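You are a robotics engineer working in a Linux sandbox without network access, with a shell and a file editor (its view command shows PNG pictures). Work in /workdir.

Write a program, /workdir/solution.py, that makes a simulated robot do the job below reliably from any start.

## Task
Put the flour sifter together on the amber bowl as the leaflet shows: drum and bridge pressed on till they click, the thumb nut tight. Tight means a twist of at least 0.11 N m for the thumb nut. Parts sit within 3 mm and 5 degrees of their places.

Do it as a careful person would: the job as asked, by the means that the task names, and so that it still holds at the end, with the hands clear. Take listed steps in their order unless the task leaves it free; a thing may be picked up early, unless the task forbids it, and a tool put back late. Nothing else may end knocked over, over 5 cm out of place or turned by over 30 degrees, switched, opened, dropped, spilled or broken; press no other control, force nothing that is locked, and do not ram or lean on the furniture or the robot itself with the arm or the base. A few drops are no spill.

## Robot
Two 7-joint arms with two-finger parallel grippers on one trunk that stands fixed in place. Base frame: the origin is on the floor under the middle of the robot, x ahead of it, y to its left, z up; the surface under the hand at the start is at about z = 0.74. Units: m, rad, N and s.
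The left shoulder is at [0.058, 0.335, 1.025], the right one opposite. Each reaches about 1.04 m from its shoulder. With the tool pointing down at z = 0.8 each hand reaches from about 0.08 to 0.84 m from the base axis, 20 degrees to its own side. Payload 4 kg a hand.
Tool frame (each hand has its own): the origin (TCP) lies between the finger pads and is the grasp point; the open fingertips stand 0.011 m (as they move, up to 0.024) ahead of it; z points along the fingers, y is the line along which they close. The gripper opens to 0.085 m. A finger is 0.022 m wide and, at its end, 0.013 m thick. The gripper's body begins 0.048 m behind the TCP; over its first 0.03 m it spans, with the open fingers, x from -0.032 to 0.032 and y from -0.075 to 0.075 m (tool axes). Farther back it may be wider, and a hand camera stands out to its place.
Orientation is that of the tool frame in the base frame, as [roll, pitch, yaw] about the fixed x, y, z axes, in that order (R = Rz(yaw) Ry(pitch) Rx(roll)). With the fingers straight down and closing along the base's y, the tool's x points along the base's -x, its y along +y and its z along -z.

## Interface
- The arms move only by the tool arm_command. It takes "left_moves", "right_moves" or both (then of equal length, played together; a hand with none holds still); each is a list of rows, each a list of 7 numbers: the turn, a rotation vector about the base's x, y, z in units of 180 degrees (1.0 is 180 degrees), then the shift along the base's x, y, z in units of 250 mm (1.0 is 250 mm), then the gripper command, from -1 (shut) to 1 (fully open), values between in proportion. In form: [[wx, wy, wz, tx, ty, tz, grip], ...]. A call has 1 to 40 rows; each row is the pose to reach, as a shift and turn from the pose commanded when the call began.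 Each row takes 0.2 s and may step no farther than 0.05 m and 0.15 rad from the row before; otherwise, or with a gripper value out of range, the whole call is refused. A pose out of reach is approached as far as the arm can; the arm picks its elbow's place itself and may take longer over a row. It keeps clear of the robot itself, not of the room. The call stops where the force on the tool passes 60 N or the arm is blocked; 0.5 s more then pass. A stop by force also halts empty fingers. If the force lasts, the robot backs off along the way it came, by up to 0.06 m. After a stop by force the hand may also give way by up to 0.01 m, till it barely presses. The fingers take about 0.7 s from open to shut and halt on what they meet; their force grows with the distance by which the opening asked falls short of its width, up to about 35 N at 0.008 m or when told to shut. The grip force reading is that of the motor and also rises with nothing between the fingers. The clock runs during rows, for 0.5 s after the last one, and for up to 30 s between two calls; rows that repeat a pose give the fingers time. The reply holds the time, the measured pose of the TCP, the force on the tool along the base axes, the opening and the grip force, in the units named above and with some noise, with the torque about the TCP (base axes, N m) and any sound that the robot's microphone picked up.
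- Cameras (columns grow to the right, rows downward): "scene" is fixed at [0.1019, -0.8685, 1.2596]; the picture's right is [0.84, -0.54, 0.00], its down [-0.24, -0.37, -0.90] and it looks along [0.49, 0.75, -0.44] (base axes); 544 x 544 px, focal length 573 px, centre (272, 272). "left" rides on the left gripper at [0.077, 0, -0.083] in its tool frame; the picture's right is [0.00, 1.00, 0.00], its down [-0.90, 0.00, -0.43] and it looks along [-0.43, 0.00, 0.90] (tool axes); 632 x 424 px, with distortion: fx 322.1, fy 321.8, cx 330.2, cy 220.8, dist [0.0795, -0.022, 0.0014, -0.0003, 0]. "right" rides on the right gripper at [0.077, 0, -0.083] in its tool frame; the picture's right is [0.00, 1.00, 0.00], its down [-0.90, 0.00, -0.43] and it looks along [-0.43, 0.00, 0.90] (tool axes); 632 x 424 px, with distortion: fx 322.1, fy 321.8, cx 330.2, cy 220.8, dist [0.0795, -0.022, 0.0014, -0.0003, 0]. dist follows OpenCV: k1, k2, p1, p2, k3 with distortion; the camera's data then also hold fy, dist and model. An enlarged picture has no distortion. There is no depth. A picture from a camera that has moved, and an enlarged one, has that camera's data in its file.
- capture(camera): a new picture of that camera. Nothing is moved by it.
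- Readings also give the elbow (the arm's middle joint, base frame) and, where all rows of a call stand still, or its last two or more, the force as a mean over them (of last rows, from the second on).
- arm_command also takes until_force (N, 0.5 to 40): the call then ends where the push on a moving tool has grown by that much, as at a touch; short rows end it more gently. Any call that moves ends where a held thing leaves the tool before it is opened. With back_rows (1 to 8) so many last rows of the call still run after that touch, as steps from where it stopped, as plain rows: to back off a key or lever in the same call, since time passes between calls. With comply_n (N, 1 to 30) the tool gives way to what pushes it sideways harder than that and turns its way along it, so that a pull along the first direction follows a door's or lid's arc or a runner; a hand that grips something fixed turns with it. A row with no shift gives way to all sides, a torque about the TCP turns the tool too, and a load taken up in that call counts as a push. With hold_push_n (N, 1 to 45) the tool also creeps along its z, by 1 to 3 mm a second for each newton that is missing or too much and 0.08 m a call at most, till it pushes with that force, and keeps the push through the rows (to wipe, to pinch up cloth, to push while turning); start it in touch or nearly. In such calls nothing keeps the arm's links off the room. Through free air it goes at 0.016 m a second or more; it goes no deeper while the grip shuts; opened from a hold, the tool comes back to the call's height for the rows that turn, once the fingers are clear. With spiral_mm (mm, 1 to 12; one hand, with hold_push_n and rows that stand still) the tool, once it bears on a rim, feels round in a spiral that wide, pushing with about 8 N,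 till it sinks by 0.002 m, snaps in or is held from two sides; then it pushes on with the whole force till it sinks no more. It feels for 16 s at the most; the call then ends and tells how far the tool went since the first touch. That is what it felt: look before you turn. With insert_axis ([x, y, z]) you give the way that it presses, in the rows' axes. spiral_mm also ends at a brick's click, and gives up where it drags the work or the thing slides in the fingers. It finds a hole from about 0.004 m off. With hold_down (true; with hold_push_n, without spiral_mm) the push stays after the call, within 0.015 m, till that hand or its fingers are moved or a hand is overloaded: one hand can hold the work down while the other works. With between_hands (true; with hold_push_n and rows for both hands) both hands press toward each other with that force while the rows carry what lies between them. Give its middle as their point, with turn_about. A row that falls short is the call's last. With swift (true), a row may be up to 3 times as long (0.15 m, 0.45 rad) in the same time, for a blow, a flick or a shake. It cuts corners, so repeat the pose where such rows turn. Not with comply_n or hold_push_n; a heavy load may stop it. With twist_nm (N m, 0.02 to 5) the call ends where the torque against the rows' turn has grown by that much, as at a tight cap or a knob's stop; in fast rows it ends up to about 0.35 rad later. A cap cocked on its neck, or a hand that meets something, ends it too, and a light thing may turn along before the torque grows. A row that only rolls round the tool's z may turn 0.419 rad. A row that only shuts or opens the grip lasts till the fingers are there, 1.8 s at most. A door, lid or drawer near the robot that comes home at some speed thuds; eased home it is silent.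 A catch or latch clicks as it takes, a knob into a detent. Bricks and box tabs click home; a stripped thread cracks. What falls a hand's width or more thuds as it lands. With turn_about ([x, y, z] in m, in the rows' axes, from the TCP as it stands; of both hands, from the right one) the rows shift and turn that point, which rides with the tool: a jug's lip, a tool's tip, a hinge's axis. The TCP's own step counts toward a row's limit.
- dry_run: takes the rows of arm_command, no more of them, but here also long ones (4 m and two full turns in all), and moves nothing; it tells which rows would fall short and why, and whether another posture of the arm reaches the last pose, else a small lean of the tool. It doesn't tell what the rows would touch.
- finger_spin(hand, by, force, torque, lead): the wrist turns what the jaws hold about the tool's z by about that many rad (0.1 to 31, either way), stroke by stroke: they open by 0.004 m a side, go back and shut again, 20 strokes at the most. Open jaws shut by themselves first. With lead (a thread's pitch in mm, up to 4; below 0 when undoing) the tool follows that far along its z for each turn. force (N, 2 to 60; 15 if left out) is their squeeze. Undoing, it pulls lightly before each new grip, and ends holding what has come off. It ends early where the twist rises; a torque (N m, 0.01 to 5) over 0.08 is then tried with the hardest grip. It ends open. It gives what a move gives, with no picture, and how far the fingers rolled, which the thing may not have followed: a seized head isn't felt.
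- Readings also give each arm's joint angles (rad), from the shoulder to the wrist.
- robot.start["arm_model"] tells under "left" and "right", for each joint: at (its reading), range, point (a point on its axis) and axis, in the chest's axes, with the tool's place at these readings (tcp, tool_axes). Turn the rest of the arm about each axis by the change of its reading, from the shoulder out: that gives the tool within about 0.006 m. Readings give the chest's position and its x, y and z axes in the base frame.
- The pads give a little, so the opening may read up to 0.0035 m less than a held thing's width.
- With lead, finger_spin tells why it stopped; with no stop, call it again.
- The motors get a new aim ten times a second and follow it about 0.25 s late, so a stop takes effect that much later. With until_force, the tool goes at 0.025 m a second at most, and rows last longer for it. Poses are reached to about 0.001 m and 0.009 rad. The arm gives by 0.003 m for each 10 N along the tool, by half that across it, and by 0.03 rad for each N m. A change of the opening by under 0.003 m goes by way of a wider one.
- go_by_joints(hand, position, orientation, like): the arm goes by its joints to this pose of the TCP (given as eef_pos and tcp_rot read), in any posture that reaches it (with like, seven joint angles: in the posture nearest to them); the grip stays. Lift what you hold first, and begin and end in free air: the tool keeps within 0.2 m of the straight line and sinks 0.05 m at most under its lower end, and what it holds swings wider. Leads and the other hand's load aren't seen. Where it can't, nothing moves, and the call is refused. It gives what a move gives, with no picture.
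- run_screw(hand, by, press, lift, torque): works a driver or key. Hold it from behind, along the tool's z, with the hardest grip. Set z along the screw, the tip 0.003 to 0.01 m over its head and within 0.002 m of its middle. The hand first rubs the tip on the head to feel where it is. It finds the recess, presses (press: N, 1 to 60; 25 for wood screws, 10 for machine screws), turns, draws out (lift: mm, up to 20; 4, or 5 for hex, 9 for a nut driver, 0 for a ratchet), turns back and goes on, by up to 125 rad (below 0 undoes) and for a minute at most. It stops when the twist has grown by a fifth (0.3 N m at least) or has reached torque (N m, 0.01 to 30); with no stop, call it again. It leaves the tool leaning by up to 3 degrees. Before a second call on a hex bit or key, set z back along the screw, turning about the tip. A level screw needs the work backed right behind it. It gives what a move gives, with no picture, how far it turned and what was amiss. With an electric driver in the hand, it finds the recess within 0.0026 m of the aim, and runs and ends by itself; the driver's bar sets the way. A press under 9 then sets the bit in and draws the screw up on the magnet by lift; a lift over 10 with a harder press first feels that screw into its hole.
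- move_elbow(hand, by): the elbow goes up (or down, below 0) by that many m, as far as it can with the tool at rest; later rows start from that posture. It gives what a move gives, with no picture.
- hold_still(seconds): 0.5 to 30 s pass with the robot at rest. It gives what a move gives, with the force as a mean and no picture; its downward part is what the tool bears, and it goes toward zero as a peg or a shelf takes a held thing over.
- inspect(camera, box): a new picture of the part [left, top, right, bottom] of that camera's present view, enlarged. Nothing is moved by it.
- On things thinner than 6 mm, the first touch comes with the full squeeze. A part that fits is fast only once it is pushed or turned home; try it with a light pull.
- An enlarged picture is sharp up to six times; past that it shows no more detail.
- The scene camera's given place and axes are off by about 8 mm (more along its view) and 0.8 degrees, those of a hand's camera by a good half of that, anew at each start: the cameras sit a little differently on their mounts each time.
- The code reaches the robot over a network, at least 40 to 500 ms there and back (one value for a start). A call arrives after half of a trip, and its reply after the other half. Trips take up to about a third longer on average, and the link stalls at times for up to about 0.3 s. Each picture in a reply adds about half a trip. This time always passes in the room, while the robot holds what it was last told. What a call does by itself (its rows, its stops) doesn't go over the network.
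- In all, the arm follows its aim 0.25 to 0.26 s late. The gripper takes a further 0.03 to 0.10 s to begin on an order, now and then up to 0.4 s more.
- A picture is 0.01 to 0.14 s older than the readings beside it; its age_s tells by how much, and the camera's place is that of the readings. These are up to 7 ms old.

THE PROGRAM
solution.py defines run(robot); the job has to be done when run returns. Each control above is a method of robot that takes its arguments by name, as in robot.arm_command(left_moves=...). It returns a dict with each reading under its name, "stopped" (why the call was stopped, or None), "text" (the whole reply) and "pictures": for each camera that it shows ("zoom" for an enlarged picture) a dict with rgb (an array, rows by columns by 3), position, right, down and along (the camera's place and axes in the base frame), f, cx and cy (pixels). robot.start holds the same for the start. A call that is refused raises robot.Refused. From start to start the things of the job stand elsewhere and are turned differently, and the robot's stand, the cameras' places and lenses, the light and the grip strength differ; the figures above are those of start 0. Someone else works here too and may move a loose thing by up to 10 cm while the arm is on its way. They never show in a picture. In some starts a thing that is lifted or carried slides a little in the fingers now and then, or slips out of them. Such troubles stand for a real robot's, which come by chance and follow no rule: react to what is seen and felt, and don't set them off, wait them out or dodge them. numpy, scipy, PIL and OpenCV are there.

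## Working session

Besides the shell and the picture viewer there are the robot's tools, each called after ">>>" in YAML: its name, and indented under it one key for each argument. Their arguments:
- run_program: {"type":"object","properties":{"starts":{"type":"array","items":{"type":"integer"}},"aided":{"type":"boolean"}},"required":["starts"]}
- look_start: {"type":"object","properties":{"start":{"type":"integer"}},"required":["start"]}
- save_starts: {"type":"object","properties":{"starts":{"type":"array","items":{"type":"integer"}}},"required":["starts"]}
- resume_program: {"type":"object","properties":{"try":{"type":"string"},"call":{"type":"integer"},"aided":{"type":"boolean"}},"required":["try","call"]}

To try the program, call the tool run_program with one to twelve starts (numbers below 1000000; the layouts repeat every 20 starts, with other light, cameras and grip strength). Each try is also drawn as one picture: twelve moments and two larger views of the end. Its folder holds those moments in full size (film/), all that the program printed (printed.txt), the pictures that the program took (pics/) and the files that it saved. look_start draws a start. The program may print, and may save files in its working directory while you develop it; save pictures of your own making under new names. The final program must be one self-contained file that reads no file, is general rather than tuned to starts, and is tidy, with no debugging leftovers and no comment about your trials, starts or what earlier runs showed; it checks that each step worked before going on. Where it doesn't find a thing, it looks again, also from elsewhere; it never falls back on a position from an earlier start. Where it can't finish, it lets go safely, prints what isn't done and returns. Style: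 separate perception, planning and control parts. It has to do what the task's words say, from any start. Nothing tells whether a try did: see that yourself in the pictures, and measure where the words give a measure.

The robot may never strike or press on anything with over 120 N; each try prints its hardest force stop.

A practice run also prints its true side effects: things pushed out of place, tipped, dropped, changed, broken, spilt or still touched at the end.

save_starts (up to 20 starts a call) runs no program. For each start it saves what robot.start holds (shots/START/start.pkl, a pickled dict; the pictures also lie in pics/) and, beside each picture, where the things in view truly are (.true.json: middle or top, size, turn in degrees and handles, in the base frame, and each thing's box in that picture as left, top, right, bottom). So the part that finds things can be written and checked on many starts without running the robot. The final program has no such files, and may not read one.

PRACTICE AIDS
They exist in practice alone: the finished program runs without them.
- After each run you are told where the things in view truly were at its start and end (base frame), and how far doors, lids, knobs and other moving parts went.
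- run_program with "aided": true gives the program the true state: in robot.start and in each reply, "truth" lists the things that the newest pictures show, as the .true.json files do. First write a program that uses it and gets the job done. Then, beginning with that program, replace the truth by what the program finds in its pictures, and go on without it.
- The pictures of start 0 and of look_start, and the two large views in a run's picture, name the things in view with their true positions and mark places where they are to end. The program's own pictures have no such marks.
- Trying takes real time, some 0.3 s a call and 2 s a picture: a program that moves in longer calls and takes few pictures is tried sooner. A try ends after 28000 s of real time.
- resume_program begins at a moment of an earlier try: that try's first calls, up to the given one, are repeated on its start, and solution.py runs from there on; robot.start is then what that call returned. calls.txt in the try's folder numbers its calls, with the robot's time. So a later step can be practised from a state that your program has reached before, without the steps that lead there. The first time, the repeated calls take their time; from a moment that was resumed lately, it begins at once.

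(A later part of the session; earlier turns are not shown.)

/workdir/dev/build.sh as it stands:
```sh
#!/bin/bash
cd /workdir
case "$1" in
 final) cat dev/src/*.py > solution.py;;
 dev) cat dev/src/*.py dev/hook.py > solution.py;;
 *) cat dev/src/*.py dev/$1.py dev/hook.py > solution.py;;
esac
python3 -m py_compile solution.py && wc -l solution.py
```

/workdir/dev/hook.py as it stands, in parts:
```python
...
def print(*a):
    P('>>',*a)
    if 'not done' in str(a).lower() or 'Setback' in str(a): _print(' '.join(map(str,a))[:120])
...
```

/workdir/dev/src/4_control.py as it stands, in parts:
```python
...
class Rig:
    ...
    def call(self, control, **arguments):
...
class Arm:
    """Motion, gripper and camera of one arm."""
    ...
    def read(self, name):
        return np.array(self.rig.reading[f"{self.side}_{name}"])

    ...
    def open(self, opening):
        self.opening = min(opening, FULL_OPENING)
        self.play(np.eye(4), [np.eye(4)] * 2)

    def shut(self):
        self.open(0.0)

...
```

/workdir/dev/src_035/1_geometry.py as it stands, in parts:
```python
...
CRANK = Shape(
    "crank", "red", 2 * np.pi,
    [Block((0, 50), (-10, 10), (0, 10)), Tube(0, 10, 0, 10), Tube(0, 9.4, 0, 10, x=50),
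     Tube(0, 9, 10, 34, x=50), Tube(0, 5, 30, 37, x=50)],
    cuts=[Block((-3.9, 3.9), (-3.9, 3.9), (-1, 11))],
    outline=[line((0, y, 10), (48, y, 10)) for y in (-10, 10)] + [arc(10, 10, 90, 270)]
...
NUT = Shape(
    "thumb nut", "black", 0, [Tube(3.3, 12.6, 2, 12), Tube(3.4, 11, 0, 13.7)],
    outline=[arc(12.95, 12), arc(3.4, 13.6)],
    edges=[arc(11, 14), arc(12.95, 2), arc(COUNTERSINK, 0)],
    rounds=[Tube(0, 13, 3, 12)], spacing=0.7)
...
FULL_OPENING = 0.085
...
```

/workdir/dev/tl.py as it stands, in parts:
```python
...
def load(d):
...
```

```bash
cd /workdir; python3 dev/sm.py '044*' | sed 's/|\(coll\|mesh\|drum\|padd\|brid\|cran\|thum\)-/\1/g' | cut -c1-420
```

```text
600 colll meshl drumr* paddr bridl* cranr thumr thumr r38! cr-pa 5 cr-dr -6 tilt 3 cr-pa -1 cr-dr -1 tilt 4 [Done:]
601~ SHORT^ colll meshl drumr* paddr bridl* cranr thumr9.4^ thuml r39! cr-pa 6 cr-dr -5 tilt 3 cr-pa 0 cr-dr 1 tilt 4 [Done:]
602 colll meshl drumr* paddr bridl [the bridge is not where it was.] bridl* cranr thumr15.1 thumr r38! cr-pa 6 cr-dr -3 tilt 3 cr-pa 0 cr-dr 2 tilt 4 [Done:]
603 colll meshl drumr* paddr bridl* cranr thumr thumr r38! cr-pa 5 cr-dr -5 tilt 3 cr-pa 0 cr-dr 0 tilt 4 [Done:]
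604 colll i3.3/-0.1/0.7 meshl drumr* paddr bridl s2.0/7.7/0.3* cranr thumr thuml r38! cr-pa 5 cr-dr -5 tilt 3 cr-pa 0 cr-dr 1 tilt 3 [Done:]
605 colll meshl drumr i3.1/1.0/3.5* paddr [the paddle is not where it was.] paddr bridl* cranr thuml thumr r39! cr-pa 5 cr-dr -9 tilt 3 cr-pa -1 cr-dr 0 tilt 4 [Done:]
606^ colll meshl drumr* paddr bridl* cranr15.9 thumr17.8 thumr r39! cr-pa 4 cr-dr 0 tilt 3 cr-pa -1 cr-dr 0 tilt 3 [Done:]
607 colll meshl drumr* paddr bridl* cranr thumr thuml r39! cr-pa 5 cr-dr -6 tilt 3 cr-pa 2 cr-dr 2 tilt 3 [Done:]
608 colll meshl drumr i2.3/6.0/1.9* paddl bridl^ i1.8/2.7/2.3 i2.4/-2.9/5.3*~ cranr thumr thuml r39! cr-pa 5 cr-dr 0 tilt 3 cr-pa -2 cr-dr 0 tilt 4 [Done:]
609 colll meshl drumr* paddr bridl* cranr thuml thuml r39! cr-pa 5 cr-dr -2 tilt 3 cr-pa 0 cr-dr 0 tilt 4 [Done:]
610~ SHORT colll^ i0.6/3.1/0.4 meshl i0.1/3.1/0.5 drumr s0.2/8.9/0.3 i2.8/2.9/4.1* paddr i0.4/5.9/0.5 bridl* cranr thumr^ i0.6/-2.8/0.1 thuml r39! cr-pa 5 cr-dr -8 tilt 3 cr-pa 0 cr-dr 1 tilt 4 [Done:]
611 cal12.5 colll meshl drumr* paddr [the paddle is not where it was.] paddr bridl* cranr thumr thumr r38! cr-pa 5 cr-dr -4 tilt 3 cr-pa 0 cr-dr 2 tilt 4 [Done:]
```

```bash
cd /workdir; grep -h "TRUE \(crank\|thumb\)" runs/035_start512/out.txt runs/044_start600/out.txt; grep -h -o "final {.*" runs/0[2-4]*/out.txt | grep -o "'crank': ([^)]*)" | sed 's/.*, //' | sort | uniq -c; cat > dev/t_ct.py <<'E'
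from tl import *
for d in ('035_start512','044_start600','044_start607'):
    V,L=load('/workdir/runs/'+d); last=None
    for i,r in V.raw.items():
        t=r['truth'].get('crank'); n=r['truth'].get('thumb nut')
        if t and t['centre'][2]>.87 and (t['tilt'],t['yaw'])!=last: last=(t['tilt'],t['yaw']); print(d,i,r['call'],t['centre'],t['tilt'],t['yaw'],t['foot_top_z'],n['foot_top_z'])
print(t); print(r['truth']['paddle'])
E
cd dev; python3 t_ct.py
```

```text
   TRUE crank [0.367, 0.026, 0.894] 90.0 4 [0.873, 0.915]
   TRUE thumb nut [0.367, 0.001, 0.901] 28.0 0 [0.894, 0.908]
   TRUE thumb nut [0.363, 0.0, 0.895] 17.0 1 [0.888, 0.902]
   TRUE crank [0.548, -0.042, 0.893] 90.0 10 [0.868, 0.917]
   TRUE thumb nut [0.549, -0.069, 0.901] 153.0 1 [0.893, 0.908]
   TRUE thumb nut [0.546, -0.067, 0.895] 140.0 1 [0.887, 0.902]
   TRUE thumb nut [0.546, -0.067, 0.895] 151.0 1 [0.887, 0.902]
      1 1)
      1 2)
     28 3)
     49 4)
035_start512 91 402 [0.365, 0.025, 0.953] 0 91.0 [0.935, 0.972] [0.738, 0.775]
035_start512 92 411 [0.367, 0.026, 0.894] 4 90.0 [0.873, 0.915] [0.738, 0.775]
035_start512 97 439 [0.367, 0.028, 0.894] 11 89.0 [0.869, 0.919] [0.744, 0.758]
035_start512 101 459 [0.367, 0.028, 0.894] 10 89.0 [0.869, 0.918] [0.894, 0.908]
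035_start512 103 485 [0.366, 0.025, 0.896] 1 83.0 [0.877, 0.915] [0.888, 0.902]
044_start600 56 219 [0.548, -0.045, 0.953] 0 90.0 [0.935, 0.972] [0.74, 0.754]
044_start600 57 229 [0.548, -0.042, 0.893] 10 90.0 [0.868, 0.917] [0.74, 0.754]
044_start600 63 257 [0.548, -0.042, 0.893] 9 90.0 [0.869, 0.917] [0.893, 0.908]
044_start600 65 279 [0.549, -0.042, 0.895] 3 82.0 [0.874, 0.915] [0.887, 0.902]
044_start600 67 296 [0.548, -0.041, 0.894] 4 87.0 [0.873, 0.915] [0.887, 0.902]
044_start607 56 232 [0.513, 0.084, 0.952] 2 -90.0 [0.933, 0.971] [0.74, 0.754]
044_start607 57 240 [0.512, 0.081, 0.893] 9 -90.0 [0.869, 0.917] [0.74, 0.754]
044_start607 65 294 [0.511, 0.082, 0.895] 3 -96.0 [0.874, 0.915] [0.887, 0.902]
044_start607 67 311 [0.513, 0.081, 0.894] 3 -88.0 [0.874, 0.915] [0.887, 0.902]
{'name': 'sifter crank', 'centre': [0.513, 0.081, 0.894], 'size': [0.069, 0.02, 0.037], 'yaw': -88.0, 'tilt': 3, 'foot_top_z': [0.874, 0.915]}
{'name': 'sifter paddle', 'centre': [0.513, 0.108, 0.853], 'size': [0.104, 0.104, 0.091], 'yaw': -90.0, 'tilt': 1, 'foot_top_z': [0.806, 0.9]}
```

```bash
cd /workdir; cat > dev/slips.py <<'E'
import glob,re,sys
n=0
for d in sorted(glob.glob('/workdir/runs/0*')):
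    k=int(d.split('/')[-1][:3])
    if k<int(sys.argv[1]) or k in (31,32,38,39,40,41,42): continue
    try: L=open(d+'/out.txt').read().split('\n')
    except: continue
    n+=1; part=None
    for i,l in enumerate(L):
        if l.startswith('>> grasp'): part=l.split()[2]
        if l.startswith('  c') and ('left the tool' in l or 'thud' in l):
            prev=[x for x in L[:i] if x.startswith('  c')][-1]
            p=lambda s:re.search(r' p(\[.*?\])',s)[1]
            tr=next((x for x in L[i:] if x.startswith('>> truth')),None)
            t=[v for kk,v in eval(tr[9:]).items() if kk[:4]==part[:4]] if tr else None
            end=[x for x in L if re.match('>> (Done|Not)',x)]
            print(d[-12:],part,p(prev),'->',p(l),re.findall(r'row \d+|thud',l)[:3],t,end[-1][3:12] if end else '')
print(n)
E
python3 dev/slips.py 15
```

```text
028_start301 collar [371.9 234.5 798. ] -> [373.  230.4 893.3] ['row 7'] [([0.357, 0.29, 0.757], 0)] Done: the
028_start312 collar [560.2  90.  795.3] -> [521.2  84.  885. ] ['row 9'] [([0.559, 0.064, 0.754], 1)] Done: the
028_start312 collar [558.6   2.1 795.5] -> [507.1 -15.6 885.4] ['row 10'] [([0.577, -0.041, 0.753], 0)] Done: the
030_start325 thumb [ 298.8 -139.2  783. ] -> [ 299.1 -140.5  888.7] ['row 7'] [([0.277, -0.139, 0.753], 90)] Not done:
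034_start504 collar [394.5 210.4 798. ] -> [394.2 210.4 798.1] ['row 2'] [([0.396, 0.273, 0.757], 0)] 
034_start504 collar [396.9 209.8 797.6] -> [395.5 203.7 917.3] ['row 8'] [([0.394, 0.251, 0.757], 0)] 
034_start505 crank [ 516.5 -352.9  788.7] -> [ 519.7 -358.2  963.3] ['thud', 'thud', 'row 13'] [([0.392, -0.341, 0.754], 92)] Not done
034_start507 crank [ 290.9 -437.5  788.3] -> [ 290.8 -437.6  788.3] ['thud', 'thud'] [([0.122, -0.816, 0.018], 0)] Not done
034_start507 thumb [ 490.2 -486.5  765.3] -> [ 490.2 -486.4  765.4] ['thud', 'thud', 'thud'] [([0.492, -0.493, 0.007], 180)] Not done
034_start507 thumb [789.1 211.1 902.7] -> [788.9 212.1 931.7] ['row 3'] [([0.492, -0.493, 0.007], 180)] Not done
034_start507 thumb [789.  210.2 901.4] -> [787.7 211.3 919.1] ['row 4'] [([0.492, -0.493, 0.007], 180)] Not done
034_start507 crank [798.4 254.8 898.4] -> [796.6 248.6 910.1] ['row 6'] [([0.122, -0.816, 0.018], 0)] Not done
035_start508 mesh [547.1 405.8 787.3] -> [475.  286.6 894.2] ['thud', 'row 14'] [([0.485, 0.306, 0.76], 6)] 
035_start509 collar [356.7 368.8 799. ] -> [364.4 354.5 881.3] ['row 8'] [([0.307, 0.357, 0.757], 0)] 
043_start527 drum [ 440.6 -117.8  823.8] -> [ 439.4 -119.5  936.3] ['row 7'] [([0.427, -0.158, 0.778], 4)] 
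99
```

```bash
cd /workdir; cat dev/e13.py; grep -h "^>> \(Setback\|DROP\|drop\)" runs/031*/out.txt | cut -c1-170 | head -70
```

```text
def run(robot):
    job = Job(robot); b = job.bench; b.survey()
    rng = np.random.default_rng(int(b.stack[BOWL][0, 3] * 1e5))
    tops = {COLLAR: .80, MESH: .817, DRUM: .821, PADDLE: .868, BRIDGE: .897, CRANK: .897, NUT: .914}
    for part in (NUT, CRANK, BRIDGE, PADDLE, MESH, COLLAR, DRUM):
        try:
            pose = b.loose[part]
            goal = upright((*b.stack[BOWL][:2, 3], tops[part]), yaw_of(pose))
            arm, grasp, goal = job.plan(b.arms, part, pose, GRASPS[part], [goal])
            job.pick(arm, part, grasp)
            end = shift(z=leeway(part, arm.load.pose)) @ goal @ inverse(arm.load.pose)
            up = shift(z=end[2, 3] - arm.pose[2, 3]) @ arm.pose
            poses = smooth_path(arm.posture, [up, end], 0.025)[:20]
            rows = arm.rows(poses[0], poses[1:])[arm.side + '_moves']
            k = int(rng.integers(3, 8)); rows = rows[:k + 4]
            for r in rows[k:]: r[6] = 2 * (arm.width + 0.004) / FULL_OPENING - 1
            job.rig.call('arm_command', **{arm.side + '_moves': rows})
            arm.load = None; arm.open(0.05); arm.open(0.05)
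            r = job.rig.call('capture', camera='scene'); r = job.rig.call('capture', camera=arm.side)
            t = [t for n, t in _truth.items() if n.split()[-1] == part.name.split()[-1]][0]
            print('DROP', part.name, k, 'tilt', t['tilt'], 'moved', round(1e3 * np.linalg.norm(np.array(t['centre'][:2]) - carry(pose, part.middle)[:2])), 'z', t['centre'][2], 'call', _state['n'])
        except Setback as e:
            print('skip', part.name, e); job.let_go()
    b.survey()
>> DROP crank 3 tilt 62 moved 15 z 0.761 call 100
>> DROP bridge 5 tilt 5 moved 10 z 0.755 call 119
>> DROP paddle 3 tilt 0 moved 1 z 0.79 call 140
>> DROP mesh disc 6 tilt 0 moved 23 z 0.754 call 159
>> DROP collar 4 tilt 0 moved 11 z 0.757 call 177
>> DROP drum 6 tilt 0 moved 29 z 0.775 call 196
>> DROP thumb nut 4 tilt 90 moved 5 z 0.757 call 100
>> DROP crank 5 tilt 92 moved 49 z 0.754 call 118
>> DROP bridge 6 tilt 0 moved 1 z 0.755 call 137
>> DROP paddle 4 tilt 0 moved 8 z 0.79 call 155
>> DROP mesh disc 3 tilt 0 moved 1 z 0.754 call 173
>> DROP collar 4 tilt 0 moved 10 z 0.757 call 190
>> DROP drum 3 tilt 0 moved 13 z 0.775 call 209
>> DROP thumb nut 5 tilt 180 moved 53 z 0.751 call 99
>> DROP crank 4 tilt 0 moved 15 z 0.762 call 117
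>> DROP bridge 7 tilt 1 moved 2 z 0.756 call 136
>> DROP paddle 6 tilt 0 moved 2 z 0.79 call 155
>> DROP mesh disc 6 tilt 0 moved 31 z 0.754 call 174
>> DROP collar 6 tilt 0 moved 13 z 0.757 call 192
>> DROP drum 3 tilt 0 moved 14 z 0.775 call 210
>> DROP thumb nut 3 tilt 0 moved 2 z 0.751 call 98
>> DROP crank 4 tilt 0 moved 36 z 0.758 call 115
>> DROP bridge 4 tilt 7 moved 1 z 0.756 call 134
>> DROP paddle 5 tilt 0 moved 1 z 0.79 call 152
>> DROP mesh disc 7 tilt 5 moved 56 z 0.759 call 170
>> DROP collar 4 tilt 0 moved 13 z 0.757 call 188
>> DROP drum 5 tilt 0 moved 5 z 0.775 call 209
>> DROP thumb nut 4 tilt 0 moved 3 z 0.747 call 99
>> DROP crank 5 tilt 93 moved 46 z 0.755 call 118
>> DROP bridge 6 tilt 5 moved 18 z 0.757 call 136
>> DROP paddle 6 tilt 0 moved 3 z 0.79 call 155
>> DROP mesh disc 5 tilt 0 moved 0 z 0.754 call 173
>> DROP collar 5 tilt 0 moved 10 z 0.757 call 190
>> DROP thumb nut 6 tilt 90 moved 23 z 0.753 call 89
>> DROP crank 6 tilt 92 moved 105 z 0.754 call 109
>> DROP bridge 5 tilt 0 moved 2 z 0.757 call 133
>> DROP paddle 7 tilt 0 moved 28 z 0.79 call 152
>> DROP mesh disc 4 tilt 0 moved 3 z 0.754 call 170
>> DROP collar 3 tilt 0 moved 8 z 0.757 call 188
>> DROP drum 5 tilt 0 moved 19 z 0.775 call 206
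>> DROP thumb nut 5 tilt 180 moved 37 z 0.751 call 100
>> DROP crank 7 tilt 0 moved 41 z 0.762 call 118
>> DROP bridge 4 tilt 0 moved 3 z 0.755 call 137
>> DROP paddle 3 tilt 0 moved 1 z 0.79 call 156
>> DROP mesh disc 6 tilt 0 moved 17 z 0.754 call 175
>> DROP collar 3 tilt 0 moved 8 z 0.757 call 192
>> DROP drum 6 tilt 0 moved 3 z 0.775 call 211
>> DROP thumb nut 4 tilt 0 moved 482 z 0.007 call 88
>> DROP crank 4 tilt 0 moved 54 z 0.758 call 105
>> DROP bridge 7 tilt 0 moved 3 z 0.751 call 124
>> DROP paddle 3 tilt 0 moved 3 z 0.79 call 142
>> DROP mesh disc 6 tilt 0 moved 19 z 0.754 call 161
>> DROP collar 4 tilt 0 moved 10 z 0.757 call 179
>> DROP drum 5 tilt 4 moved 2 z 0.778 call 198
>> DROP thumb nut 4 tilt 0 moved 1 z 0.747 call 88
>> DROP crank 6 tilt 92 moved 86 z 0.754 call 106
>> DROP bridge 7 tilt 0 moved 3 z 0.751 call 127
>> DROP paddle 3 tilt 0 moved 2 z 0.79 call 145
>> DROP mesh disc 3 tilt 0 moved 0 z 0.754 call 163
>> DROP collar 5 tilt 0 moved 18 z 0.757 call 180
>> DROP drum 3 tilt 0 moved 6 z 0.775 call 199
>> DROP thumb nut 7 tilt 0 moved 4 z 0.751 call 88
>> DROP crank 7 tilt 9 moved 16 z 0.767 call 105
>> DROP bridge 7 tilt 1 moved 6 z 0.756 call 124
>> DROP paddle 3 tilt 0 moved 4 z 0.79 call 143
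>> DROP collar 7 tilt 4 moved 51 z 0.762 call 172
>> DROP drum 4 tilt 0 moved 1 z 0.775 call 190
```

```bash
cd /workdir; cat > dev/e17.py <<'E'

_todo = {CRANK, NUT}
_play0 = Arm.play
def _play(self, start, poses, **o):
    if self.load and self.load.part in _todo and len(poses) > 8 and not o:
        part = self.load.part; _todo.discard(part)
        k = int(np.random.default_rng(int(start[0, 3] * 1e6)).integers(6, 13))
        rows = self.rows(start, poses)[self.side + '_moves'][:k + 3]
        for r in rows[min(k, len(rows) - 3):]: r[6] = 2 * (self.width + 0.004) / FULL_OPENING - 1
        self.rig.call('arm_command', **{self.side + '_moves': rows}); self.shut(); self.shut()
        self.rig.call('capture', camera='scene'); self.rig.call('capture', camera=self.side)
        t = [t for n, t in _truth.items() if n.split()[-1] == part.name.split()[-1]][0]
        return f"DROP {t['centre']} {t['tilt']}".replace('[', '(').replace(']', ')')
    return _play0(self, start, poses, **o)
Arm.play = _play
E
dev/build.sh e17; cat > dev/s.sh <<'E'
python3 /workdir/dev/sm.py "$@" | sed 's/|\(coll\|mesh\|drum\|padd\|brid\|cran\|thum\)-/\1/g; s/the [a-z]* arm was stopped on its way: //g; s/ s[0-9]\{2,3\}\.[0-9]\/[^ ~^]*/ v/g; s/ cr-pa [3-7] cr-dr [-0-9]* tilt [0-9]//; s/colll meshl drumr\* paddr bridl\*/../; s/ cr-dr//; s/ tilt//; s/cr-pa//' | cut -c1-600; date
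E
chmod +x dev/s.sh
```

```text
1873 solution.py
```

>>> run_program:
  starts: [612,613,614,615,616,617,618,619,620,621,622,623]
  aided: true

```text
start 612: the program ran to its end; ended at 1113 s after 482 calls; force stops 0; side effects: none; picture: runs/045_start612/film.png
truly, at the start (base frame, m): amber bowl middle [0.365, -0.001, 0.77], turned 96.0 degrees; sifter collar middle [0.56, 0.028, 0.753], turned -91.0 degrees; mesh disc middle [0.399, 0.192, 0.754], turned 57.0 degrees; sifter paddle middle [0.35, -0.142, 0.786], turned -99.0 degrees; sifter crank middle [0.522, -0.105, 0.758], turned 104.0 degrees; sifter drum middle [0.347, -0.319, 0.775], turned 104.0 degrees; sifter bridge middle [0.6, 0.242, 0.756], turned -175.0 degrees; thumb nut middle [0.602, -0.552, 0.747], turned 180.0 degrees; mesh tray middle [0.46, 0.265, 0.746], turned -90.0 degrees; sifter leaflet middle [0.742, -0.04, 0.873], turned -90.0 degrees; drum tray middle [0.46, -0.345, 0.746], turned -90.0 degrees
truly, at the end (base frame, m): amber bowl middle [0.365, -0.001, 0.77], turned 96.0 degrees; sifter collar middle [0.364, -0.001, 0.803], turned -90.0 degrees; mesh disc middle [0.364, -0.001, 0.813], turned 58.0 degrees; sifter paddle middle [0.364, -0.001, 0.853], turned -87.0 degrees; sifter crank middle [0.363, 0.026, 0.894], turned 93.0 degrees; sifter drum middle [0.365, -0.02, 0.837], turned -178.0 degrees; sifter bridge middle [0.364, -0.001, 0.865], turned -178.0 degrees; thumb nut middle [0.364, 0.0, 0.895], turned -98.0 degrees; drum tray middle [0.46, -0.345, 0.746], turned -90.0 degrees; mesh tray middle [0.46, 0.265, 0.746], turned -90.0 degrees
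Setback: the collar is not where it was.
Setback: the right arm was stopped on its way: DROP (0.501, -0.165, 0.75) 92.
Setback: the right arm was stopped on its way: DROP (0.607, -0.549, 0.747) 0.

start 613: the program ran to its end; ended at 1161 s after 518 calls; force stops 0; side effects: none; picture: runs/045_start613/film.png
truly, at the start (base frame, m): amber bowl middle [0.589, 0.014, 0.77], turned 98.0 degrees; sifter collar middle [0.413, 0.244, 0.757], turned -89.0 degrees; mesh disc middle [0.585, 0.228, 0.754], turned -15.0 degrees; sifter paddle middle [0.59, -0.365, 0.79], turned 29.0 degrees; sifter crank middle [0.4, -0.103, 0.758], turned -139.0 degrees; sifter drum middle [0.433, -0.242, 0.775], turned 174.0 degrees; sifter bridge middle [0.519, 0.494, 0.751], turned -13.0 degrees; thumb nut middle [0.632, -0.501, 0.747], turned 158.0 degrees; mesh tray middle [0.491, 0.285, 0.746], turned -89.0 degrees; drum tray middle [0.51, -0.295, 0.746], turned -90.0 degrees; sifter leaflet middle [0.792, 0.01, 0.873], turned -90.0 degrees
truly, at the end (base frame, m): amber bowl middle [0.588, 0.014, 0.77], turned 98.0 degrees; sifter collar middle [0.587, 0.015, 0.803], turned -89.0 degrees; mesh disc middle [0.587, 0.014, 0.813], turned -15.0 degrees; sifter paddle middle [0.587, 0.015, 0.853], turned 1.0 degrees; sifter crank middle [0.587, 0.042, 0.894], turned 91.0 degrees; sifter drum middle [0.588, -0.004, 0.837], turned -179.0 degrees; sifter bridge middle [0.587, 0.015, 0.865], turned 1.0 degrees; thumb nut middle [0.588, 0.016, 0.895], turned 165.0 degrees; mesh tray middle [0.491, 0.285, 0.746], turned -89.0 degrees; drum tray middle [0.51, -0.295, 0.746], turned -90.0 degrees
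Setback: the collar is not where it was.
Setback: the right arm was stopped on its way: DROP (0.38, -0.067, 0.75) 92.
Setback: the right arm was stopped on its way: DROP (0.624, -0.259, 0.751) 180.

start 614: the program ran to its end; ended at 1263 s after 505 calls; force stops 0; side effects: none; picture: runs/045_start614/film.png
truly, at the start (base frame, m): amber bowl middle [0.454, 0.078, 0.77], turned -15.0 degrees; sifter collar middle [0.409, 0.368, 0.757], turned -6.0 degrees; mesh disc middle [0.598, 0.354, 0.754], turned -173.0 degrees; sifter paddle middle [0.579, -0.1, 0.79], turned 19.0 degrees; sifter crank middle [0.539, -0.273, 0.762], turned -25.0 degrees; sifter drum middle [0.419, -0.151, 0.775], turned 179.0 degrees; sifter bridge middle [0.525, 0.232, 0.751], turned 8.0 degrees; thumb nut middle [0.548, -0.369, 0.747], turned -151.0 degrees; drum tray middle [0.496, -0.179, 0.746], turned -91.0 degrees; mesh tray middle [0.497, 0.417, 0.746], turned -91.0 degrees; sifter leaflet middle [0.794, 0.118, 0.873], turned -91.0 degrees
truly, at the end (base frame, m): amber bowl middle [0.455, 0.078, 0.77], turned -15.0 degrees; sifter collar middle [0.456, 0.078, 0.803], turned -7.0 degrees; mesh disc middle [0.457, 0.079, 0.813], turned -171.0 degrees; sifter paddle middle [0.456, 0.078, 0.853], turned 0.0 degrees; sifter crank middle [0.456, 0.051, 0.894], turned -90.0 degrees; sifter drum middle [0.457, 0.097, 0.837], turned -1.0 degrees; sifter bridge middle [0.456, 0.078, 0.865], turned -1.0 degrees; thumb nut middle [0.456, 0.077, 0.895], turned 76.0 degrees; mesh tray middle [0.497, 0.417, 0.746], turned -91.0 degrees
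Setback: the right arm was stopped on its way: DROP (0.632, -0.288, 0.757) 94.
Setback: the right arm was stopped on its way: DROP (0.502, -0.265, 0.751) 180.

start 615: the program ran to its end; ended at 1068 s after 639 calls; force stops 0; side effects: sf crank on the floor; picture: runs/045_start615/film.png
truly, at the start (base frame, m): amber bowl middle [0.515, 0.142, 0.77], turned 62.0 degrees; sifter collar middle [0.331, 0.347, 0.757], turned 122.0 degrees; mesh disc middle [0.532, 0.314, 0.754], turned 84.0 degrees; sifter paddle middle [0.551, -0.254, 0.79], turned -163.0 degrees; sifter crank middle [0.436, -0.409, 0.758], turned 5.0 degrees; sifter drum middle [0.373, -0.197, 0.775], turned -179.0 degrees; sifter bridge middle [0.485, 0.512, 0.756], turned -27.0 degrees; thumb nut middle [0.533, 0.023, 0.747], turned 19.0 degrees; drum tray middle [0.451, -0.221, 0.746], turned -89.0 degrees; mesh tray middle [0.442, 0.39, 0.746], turned -90.0 degrees; sifter leaflet middle [0.742, 0.06, 0.873], turned -90.0 degrees
truly, at the end (base frame, m): amber bowl middle [0.515, 0.143, 0.77], turned 62.0 degrees; sifter collar middle [0.516, 0.144, 0.803], turned 116.0 degrees; mesh disc middle [0.517, 0.144, 0.813], turned 84.0 degrees; sifter paddle middle [0.517, 0.144, 0.853], turned -180.0 degrees; sifter drum middle [0.516, 0.163, 0.837], turned 0.0 degrees; sifter bridge middle [0.516, 0.144, 0.865], turned 1.0 degrees; thumb nut middle [0.533, 0.023, 0.747], turned 19.0 degrees; mesh tray middle [0.442, 0.39, 0.746], turned -90.0 degrees; drum tray middle [0.451, -0.221, 0.746], turned -89.0 degrees
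Setback: the collar is not where it was.
Setback: the right arm was stopped on its way: DROP (0.733, -0.765, 0.01) 92.
Setback: the crank is not to be seen.
Setback: the crank is not where it was.
Setback: the crank is not to be seen.
Setback: the crank is not to be seen.
Setback: the crank is not to be seen.
Not done: fitting the crank, thumb nut

start 616: the program ran to its end; ended at 1363 s after 585 calls; force stops 0; side effects: none; picture: runs/045_start616/film.png
truly, at the start (base frame, m): amber bowl middle [0.637, 0.034, 0.77], turned 37.0 degrees; sifter collar middle [0.505, 0.29, 0.757], turned -59.0 degrees; mesh disc middle [0.697, 0.335, 0.754], turned -179.0 degrees; sifter paddle middle [0.723, -0.283, 0.79], turned -72.0 degrees; sifter crank middle [0.652, -0.386, 0.762], turned -23.0 degrees; sifter drum middle [0.529, -0.251, 0.775], turned -89.0 degrees; sifter bridge middle [0.584, 0.488, 0.755], turned -131.0 degrees; thumb nut middle [0.69, -0.174, 0.751], turned -110.0 degrees; mesh tray middle [0.61, 0.315, 0.746], turned -90.0 degrees; drum tray middle [0.607, -0.296, 0.746], turned -90.0 degrees
truly, at the end (base frame, m): amber bowl middle [0.638, 0.035, 0.77], turned 36.0 degrees; sifter collar middle [0.639, 0.035, 0.803], turned -59.0 degrees; mesh disc middle [0.639, 0.036, 0.813], turned -177.0 degrees; sifter paddle middle [0.638, 0.035, 0.853], turned -90.0 degrees; sifter crank middle [0.638, 0.008, 0.894], turned -90.0 degrees; sifter drum middle [0.639, 0.054, 0.837], turned 0.0 degrees; sifter bridge middle [0.639, 0.035, 0.865], turned 180.0 degrees; thumb nut middle [0.638, 0.034, 0.895], turned 3.0 degrees; mesh tray middle [0.61, 0.315, 0.746], turned -90.0 degrees; drum tray middle [0.607, -0.296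, 0.746], turned -90.0 degrees
Setback: the mesh disc is not where it was.
Setback: the right arm was stopped on its way: DROP (0.732, -0.368, 0.754) 92.
Setback: the right arm was stopped on its way: DROP (0.7, -0.197, 0.751) 180.

start 617: the program ran to its end; ended at 1028 s after 469 calls; force stops 0; side effects: none; picture: runs/045_start617/film.png
truly, at the start (base frame, m): amber bowl middle [0.369, -0.079, 0.77], turned 120.0 degrees; sifter collar middle [0.369, 0.138, 0.757], turned -10.0 degrees; mesh disc middle [0.536, -0.05, 0.75], turned 79.0 degrees; sifter paddle middle [0.535, -0.323, 0.79], turned -42.0 degrees; sifter crank middle [0.522, -0.443, 0.762], turned -21.0 degrees; sifter drum middle [0.358, -0.35, 0.775], turned 78.0 degrees; sifter bridge middle [0.522, 0.35, 0.757], turned 62.0 degrees; thumb nut middle [0.403, -0.466, 0.751], turned 59.0 degrees; mesh tray middle [0.456, 0.214, 0.746], turned -88.0 degrees; sifter leaflet middle [0.742, -0.09, 0.873], turned -90.0 degrees; drum tray middle [0.453, -0.378, 0.746], turned -87.0 degrees
truly, at the end (base frame, m): amber bowl middle [0.367, -0.078, 0.77], turned 119.0 degrees; sifter collar middle [0.366, -0.077, 0.803], turned -10.0 degrees; mesh disc middle [0.366, -0.078, 0.813], turned 78.0 degrees; sifter paddle middle [0.366, -0.077, 0.853], turned -2.0 degrees; sifter crank middle [0.368, -0.05, 0.894], turned 88.0 degrees; sifter drum middle [0.365, -0.096, 0.837], turned 177.0 degrees; sifter bridge middle [0.366, -0.077, 0.865], turned -3.0 degrees; thumb nut middle [0.367, -0.076, 0.895], turned 61.0 degrees; drum tray middle [0.453, -0.378, 0.746], turned -87.0 degrees; mesh tray middle [0.456, 0.214, 0.746], turned -88.0 degrees
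Setback: the collar is not where it was.
Setback: the right arm was stopped on its way: DROP (0.535, -0.418, 0.762) 0.
Setback: the right arm was stopped on its way: DROP (0.404, -0.464, 0.751) 0.

start 618: the program ran to its end; ended at 844 s after 398 calls; force stops 0; side effects: none; picture: runs/045_start618/film.png
truly, at the start (base frame, m): amber bowl middle [0.524, 0.037, 0.77], turned -70.0 degrees; sifter collar middle [0.417, 0.243, 0.757], turned -89.0 degrees; mesh disc middle [0.573, 0.245, 0.754], turned -89.0 degrees; sifter paddle middle [0.616, -0.195, 0.79], turned 89.0 degrees; sifter crank middle [0.63, -0.342, 0.762], turned -161.0 degrees; sifter drum middle [0.425, -0.214, 0.775], turned 180.0 degrees; sifter bridge middle [0.512, 0.401, 0.757], turned 67.0 degrees; thumb nut middle [0.463, -0.346, 0.751], turned -154.0 degrees; mesh tray middle [0.495, 0.284, 0.746], turned -89.0 degrees; drum tray middle [0.503, -0.241, 0.746], turned -90.0 degrees
truly, at the end (base frame, m): amber bowl middle [0.526, 0.038, 0.77], turned -72.0 degrees; sifter collar middle [0.527, 0.038, 0.803], turned -90.0 degrees; mesh disc middle [0.527, 0.039, 0.813], turned -91.0 degrees; sifter paddle middle [0.527, 0.038, 0.853], turned 87.0 degrees; sifter crank middle [0.526, 0.011, 0.894], turned -92.0 degrees; sifter drum middle [0.527, 0.057, 0.837], turned -1.0 degrees; sifter bridge middle [0.527, 0.038, 0.865], turned -2.0 degrees; thumb nut middle [0.526, 0.037, 0.895], turned -150.0 degrees; mesh tray middle [0.495, 0.284, 0.746], turned -89.0 degrees; drum tray middle [0.503, -0.241, 0.746], turned -90.0 degrees
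Setback: the right arm was stopped on its way: DROP (0.609, -0.319, 0.762) 0.
Setback: the right arm was stopped on its way: DROP (0.477, -0.259, 0.751) 0.

start 619: the program ran to its end; ended at 1277 s after 636 calls; force stops 0; side effects: none; picture: runs/045_start619/film.png
truly, at the start (base frame, m): amber bowl middle [0.455, -0.108, 0.77], turned 89.0 degrees; sifter collar middle [0.442, 0.194, 0.757], turned 30.0 degrees; mesh disc middle [0.631, 0.194, 0.754], turned -88.0 degrees; sifter paddle middle [0.631, -0.372, 0.79], turned -17.0 degrees; sifter crank middle [0.702, -0.185, 0.758], turned 79.0 degrees; sifter drum middle [0.467, -0.409, 0.775], turned -20.0 degrees; sifter bridge middle [0.62, 0.309, 0.755], turned 161.0 degrees; thumb nut middle [0.548, -0.596, 0.747], turned 30.0 degrees; mesh tray middle [0.551, 0.232, 0.746], turned -88.0 degrees; drum tray middle [0.56, -0.395, 0.746], turned -90.0 degrees
truly, at the end (base frame, m): amber bowl middle [0.456, -0.108, 0.77], turned 89.0 degrees; sifter collar middle [0.456, -0.109, 0.803], turned 29.0 degrees; mesh disc middle [0.456, -0.109, 0.813], turned -87.0 degrees; sifter paddle middle [0.457, -0.109, 0.853], turned 0.0 degrees; sifter crank middle [0.734, 0.013, 0.75], turned -66.0 degrees; sifter drum middle [0.456, -0.128, 0.837], turned -180.0 degrees; sifter bridge middle [0.456, -0.109, 0.865], turned -179.0 degrees; thumb nut middle [0.548, -0.596, 0.747], turned 30.0 degrees; drum tray middle [0.56, -0.395, 0.746], turned -90.0 degrees
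Setback: the collar is not where it was.
Setback: the right arm was stopped on its way: DROP (0.732, 0.013, 0.749) 140.
Setback: the crank is not where it was.
Setback: the left hand met something on its way down.
Setback: the crank is not where it was.
Setback: the left hand met something on its way down.
Setback: the right hand met something on its way down.
Not done: fitting the crank, thumb nut

start 620: the program ran to its end; ended at 3417 s after 618 calls; force stops 0; side effects: none; picture: runs/045_start620/film.png
truly, at the start (base frame, m): amber bowl middle [0.548, -0.069, 0.77], turned -65.0 degrees; sifter collar middle [0.407, 0.228, 0.757], turned -94.0 degrees; mesh disc middle [0.572, 0.183, 0.754], turned -91.0 degrees; sifter paddle middle [0.588, -0.373, 0.79], turned 3.0 degrees; sifter crank middle [0.617, -0.516, 0.762], turned 179.0 degrees; sifter drum middle [0.441, -0.406, 0.775], turned -170.0 degrees; sifter bridge middle [0.542, 0.385, 0.755], turned 43.0 degrees; thumb nut middle [0.474, -0.235, 0.747], turned 153.0 degrees; mesh tray middle [0.494, 0.224, 0.746], turned -91.0 degrees; drum tray middle [0.51, -0.395, 0.746], turned -90.0 degrees; sifter leaflet middle [0.792, -0.09, 0.873], turned -90.0 degrees
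truly, at the end (base frame, m): amber bowl middle [0.547, -0.071, 0.77], turned -65.0 degrees; sifter collar middle [0.547, -0.072, 0.803], turned -91.0 degrees; mesh disc middle [0.546, -0.072, 0.813], turned -87.0 degrees; sifter paddle middle [0.546, -0.072, 0.853], turned -18.0 degrees; sifter crank middle [0.555, -0.047, 0.894], turned 72.0 degrees; sifter drum middle [0.548, -0.091, 0.837], turned -176.0 degrees; sifter bridge middle [0.547, -0.072, 0.865], turned 3.0 degrees; thumb nut middle [0.547, -0.071, 0.894], turned 146.0 degrees; drum tray middle [0.51, -0.395, 0.746], turned -90.0 degrees; mesh tray middle [0.494, 0.224, 0.746], turned -91.0 degrees
Setback: the right arm was stopped on its way: DROP (0.47, -0.492, 0.762) 0.
Setback: the right arm was stopped on its way: DROP (0.502, -0.196, 0.747) 180.
Setback: the thumb nut does not get tight.
Setback: the thumb nut does not get tight.
Setback: the thumb nut does not get tight.
Setback: the thumb nut does not get tight.
Setback: the thumb nut does not get tight.
Not done: fitting the thumb nut

start 621: the program ran to its end; ended at 972 s after 445 calls; force stops 0; side effects: none; picture: runs/045_start621/film.png
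truly, at the start (base frame, m): amber bowl middle [0.511, 0.041, 0.77], turned 173.0 degrees; sifter collar middle [0.355, 0.295, 0.757], turned -179.0 degrees; mesh disc middle [0.54, 0.247, 0.754], turned 30.0 degrees; sifter paddle middle [0.545, -0.245, 0.79], turned -45.0 degrees; sifter crank middle [0.352, -0.079, 0.758], turned -21.0 degrees; sifter drum middle [0.382, -0.269, 0.775], turned -180.0 degrees; sifter bridge middle [0.575, 0.373, 0.756], turned -178.0 degrees; thumb nut middle [0.449, -0.4, 0.751], turned -89.0 degrees; mesh tray middle [0.46, 0.315, 0.746], turned -90.0 degrees; drum tray middle [0.46, -0.295, 0.746], turned -90.0 degrees; sifter leaflet middle [0.742, 0.01, 0.873], turned -90.0 degrees
truly, at the end (base frame, m): amber bowl middle [0.511, 0.041, 0.77], turned 173.0 degrees; sifter collar middle [0.512, 0.042, 0.803], turned -177.0 degrees; mesh disc middle [0.513, 0.042, 0.813], turned 31.0 degrees; sifter paddle middle [0.512, 0.042, 0.853], turned -89.0 degrees; sifter crank middle [0.512, 0.015, 0.894], turned -89.0 degrees; sifter drum middle [0.512, 0.061, 0.837], turned 1.0 degrees; sifter bridge middle [0.512, 0.042, 0.865], turned -179.0 degrees; thumb nut middle [0.512, 0.041, 0.895], turned -81.0 degrees; mesh tray middle [0.46, 0.315, 0.746], turned -90.0 degrees; drum tray middle [0.46, -0.295, 0.746], turned -90.0 degrees
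Setback: the right arm was stopped on its way: DROP (0.476, -0.116, 0.758) 0.
Setback: the right arm was stopped on its way: DROP (0.447, -0.403, 0.751) 0.

start 622: the program ran to its end; ended at 945 s after 491 calls; force stops 0; side effects: none; picture: runs/045_start622/film.png
truly, at the start (base frame, m): amber bowl middle [0.429, -0.078, 0.77], turned 112.0 degrees; sifter collar middle [0.376, 0.181, 0.757], turned -89.0 degrees; mesh disc middle [0.54, 0.2, 0.754], turned 17.0 degrees; sifter paddle middle [0.527, -0.312, 0.79], turned 57.0 degrees; sifter crank middle [0.4, -0.345, 0.762], turned 140.0 degrees; sifter drum middle [0.337, -0.459, 0.775], turned 87.0 degrees; sifter bridge middle [0.536, 0.306, 0.755], turned -176.0 degrees; thumb nut middle [0.602, -0.507, 0.751], turned -96.0 degrees; mesh tray middle [0.454, 0.222, 0.746], turned -89.0 degrees; sifter leaflet middle [0.747, -0.04, 0.873], turned -89.0 degrees; drum tray middle [0.46, -0.395, 0.746], turned -90.0 degrees
truly, at the end (base frame, m): amber bowl middle [0.428, -0.078, 0.77], turned 112.0 degrees; sifter collar middle [0.427, -0.077, 0.803], turned -89.0 degrees; mesh disc middle [0.428, -0.077, 0.813], turned 18.0 degrees; sifter paddle middle [0.428, -0.077, 0.853], turned 93.0 degrees; sifter crank middle [0.427, -0.05, 0.894], turned 92.0 degrees; sifter drum middle [0.428, -0.096, 0.837], turned -179.0 degrees; sifter bridge middle [0.427, -0.077, 0.865], turned -179.0 degrees; thumb nut middle [0.428, -0.076, 0.895], turned -66.0 degrees; drum tray middle [0.46, -0.395, 0.746], turned -90.0 degrees; mesh tray middle [0.454, 0.222, 0.746], turned -89.0 degrees
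Setback: the drum is not where it was.
Setback: the right arm was stopped on its way: DROP (0.368, -0.315, 0.762) 0.
Setback: the right arm was stopped on its way: DROP (0.6, -0.505, 0.751) 0.

start 623: the program ran to its end; ended at 930 s after 445 calls; force stops 0; side effects: none; picture: runs/045_start623/film.png
truly, at the start (base frame, m): amber bowl middle [0.611, -0.111, 0.77], turned 34.0 degrees; sifter collar middle [0.472, 0.174, 0.757], turned -90.0 degrees; mesh disc middle [0.62, 0.207, 0.754], turned -176.0 degrees; sifter paddle middle [0.628, -0.392, 0.79], turned -173.0 degrees; sifter crank middle [0.627, -0.477, 0.762], turned 3.0 degrees; sifter drum middle [0.417, -0.34, 0.775], turned 76.0 degrees; sifter bridge middle [0.474, 0.32, 0.756], turned 44.0 degrees; thumb nut middle [0.452, -0.485, 0.751], turned 59.0 degrees; drum tray middle [0.544, -0.401, 0.746], turned -87.0 degrees; mesh tray middle [0.549, 0.214, 0.746], turned -90.0 degrees; sifter leaflet middle [0.847, -0.094, 0.873], turned -91.0 degrees
truly, at the end (base frame, m): amber bowl middle [0.611, -0.111, 0.77], turned 34.0 degrees; sifter collar middle [0.61, -0.11, 0.803], turned -88.0 degrees; mesh disc middle [0.61, -0.111, 0.813], turned -172.0 degrees; sifter paddle middle [0.61, -0.11, 0.853], turned -178.0 degrees; sifter crank middle [0.61, -0.083, 0.894], turned 92.0 degrees; sifter drum middle [0.61, -0.129, 0.837], turned -179.0 degrees; sifter bridge middle [0.61, -0.11, 0.865], turned -179.0 degrees; thumb nut middle [0.61, -0.109, 0.895], turned 80.0 degrees; drum tray middle [0.544, -0.401, 0.746], turned -87.0 degrees
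Setback: the right arm was stopped on its way: DROP (0.627, -0.487, 0.762) 0.
Setback: the right arm was stopped on its way: DROP (0.451, -0.485, 0.751) 0.
```

```bash
cd /workdir; dev/s.sh '045*'
```

```text
612 colll [the collar is not where it was.] .. cranr <thud> [DROP (0.501, -0.165, 0.75) 92.] cranl32.3 cranl30.5 cranr15.1 cranr29.5 v cranr thumr SHORT SHORT <thud> [DROP (0.607, -0.549, 0.747) 0.] thumr SHORT SHORT thumr r39!  0 1 4 [Done:]
613 colll [the collar is not where it was.] colll meshl i2.5/0.1/0.3 drumr* paddr bridl* cranr <thud> [DROP (0.38, -0.067, 0.75) 92.] cranl16.8 cranl30.0 cranr15.7 cranr29.3 v cranr thumr <thud> [DROP (0.624, -0.259, 0.751) 180.] thumr thumr thumr24.5^ v thumr14.8 thumr29.4 v thumr thumr r38!  0 0 4 [Done:]
614 colll meshl drumr* paddr^ bridl* cranr i0.9/2.2/3.2 <thud> [DROP (0.632, -0.288, 0.757) 94.] cranr33.5 cranr43.8 v cranr thumr^ <thud> [DROP (0.502, -0.265, 0.751) 180.] thumr thumr thumr24.7 v thumr14.7 thumr29.7 v thumr thuml r38!  0 1 4 [Done:]
615~ SHORT colll [the collar is not where it was.] colll meshl drumr s1.0/6.6/0.3* paddr bridl^* cranr <thud, thud> <thud> [DROP (0.733, -0.765, 0.01) 92.] [the crank is not to be seen.]~ cranl212.4 cranl44.9~ cranr203.6 cranr44.6 [the crank is not where it was.]^ [the crank is not to be seen.]~ SHORT [the crank is not to be seen.] [the crank is not to be seen.] [Not done: fitting the crank, thumb nut]
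616 colll meshl [the mesh disc is not where it was.] meshl^ drumr* paddr bridl* cranr <thud> [DROP (0.732, -0.368, 0.754) 92.] cranr19.0 cranr30.9^ v cranr i0.9/2.2/3.6 s0.5/5.3/0.3 thumr35.3 <thud> [DROP (0.7, -0.197, 0.751) 180.] thumr20.6~ thuml344.0~ thuml221.6 thumr thumr25.1^ v thumr14.7 thumr29.8 v thumr17.1 thuml r38!  0 0 4 [Done:]
617 colll [the collar is not where it was.] colll meshr drumr* paddr^ bridl^* cranr <thud> [DROP (0.535, -0.418, 0.762) 0.] cranr thumr <thud> [DROP (0.404, -0.464, 0.751) 0.] thumr thumr r39!  0 1 4 [Done:]
618 colll meshl i0.9/11.8/0.8 drumr i2.5/0.5/3.1* paddr i1.0/3.7/0.4 bridl i0.1/-0.3/4.9* cranr <thud> [DROP (0.609, -0.319, 0.762) 0.] cranr thumr <thud> [DROP (0.477, -0.259, 0.751) 0.] thumr thuml r39!  1 -1 4 [Done:]
619 colll [the collar is not where it was.] colll meshl drumr* paddr i0.3/2.3/0.4 bridl* cranr <thud> [DROP (0.732, 0.013, 0.749) 140.]~ cranl14.1 [the crank is not where it was.] cranl13.2 [the left hand met something on its way down.]~ cranl22.6 [the crank is not where it was.] cranl17.2 cranl31.2 cranr17.4 cranr31.3 [the left hand met something on its way down.]~ cranl25.3 cranl31.3 cranr17.4 cranr31.4 [the right hand met something on its way down.] [Not done: fitting the crank, thumb nut]
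620 colll meshl drumr* paddr i0.4/3.6/0.3 bridl i0.2/0.1/4.5* cranr <thud, thud> [DROP (0.47, -0.492, 0.762) 0.] cranr thumr <thud> [DROP (0.502, -0.196, 0.747) 180.] thuml s0.7/-3.9/0.2 thumr [the thumb nut does not get tight.] thumr [the thumb nut does not get tight.] thumr [the thumb nut does not get tight.] thumr [the thumb nut does not get tight.] thumr [the thumb nut does not get tight.] [Not done: fitting the thumb nut]
621 colll^ i1.1/4.5/1.5^ meshl drumr*^ paddr bridl s0.2/6.4/0.3 i0.8/-1.4/5.4* cranr <thud> [DROP (0.476, -0.116, 0.758) 0.] cranr thumr <thud> [DROP (0.447, -0.403, 0.751) 0.] thumr i0.8/-2.5/0.3 thuml r38!  0 0 4 [Done:]
622 colll i2.9/0.4/1.3 meshl drumr [the drum is not where it was.] drumr* paddr bridl* cranr <thud> [DROP (0.368, -0.315, 0.762) 0.] cranr s1.3/7.3/0.3^ thumr14.7~ SHORT <thud> [DROP (0.6, -0.505, 0.751) 0.] thumr12.7 thumr r39!  -1 1 4 [Done:]
623 colll meshl drumr* paddr bridl s1.1/5.5/0.3 s0.7/4.4/0.3 c0.0/4.2/3.8 bridr12.1* cranr SHORT SHORT <thud> [DROP (0.627, -0.487, 0.762) 0.] cranr^ thumr <thud> [DROP (0.451, -0.485, 0.751) 0.] thumr thumr r39!  0 1 4 [Done:]
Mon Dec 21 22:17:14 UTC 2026
```

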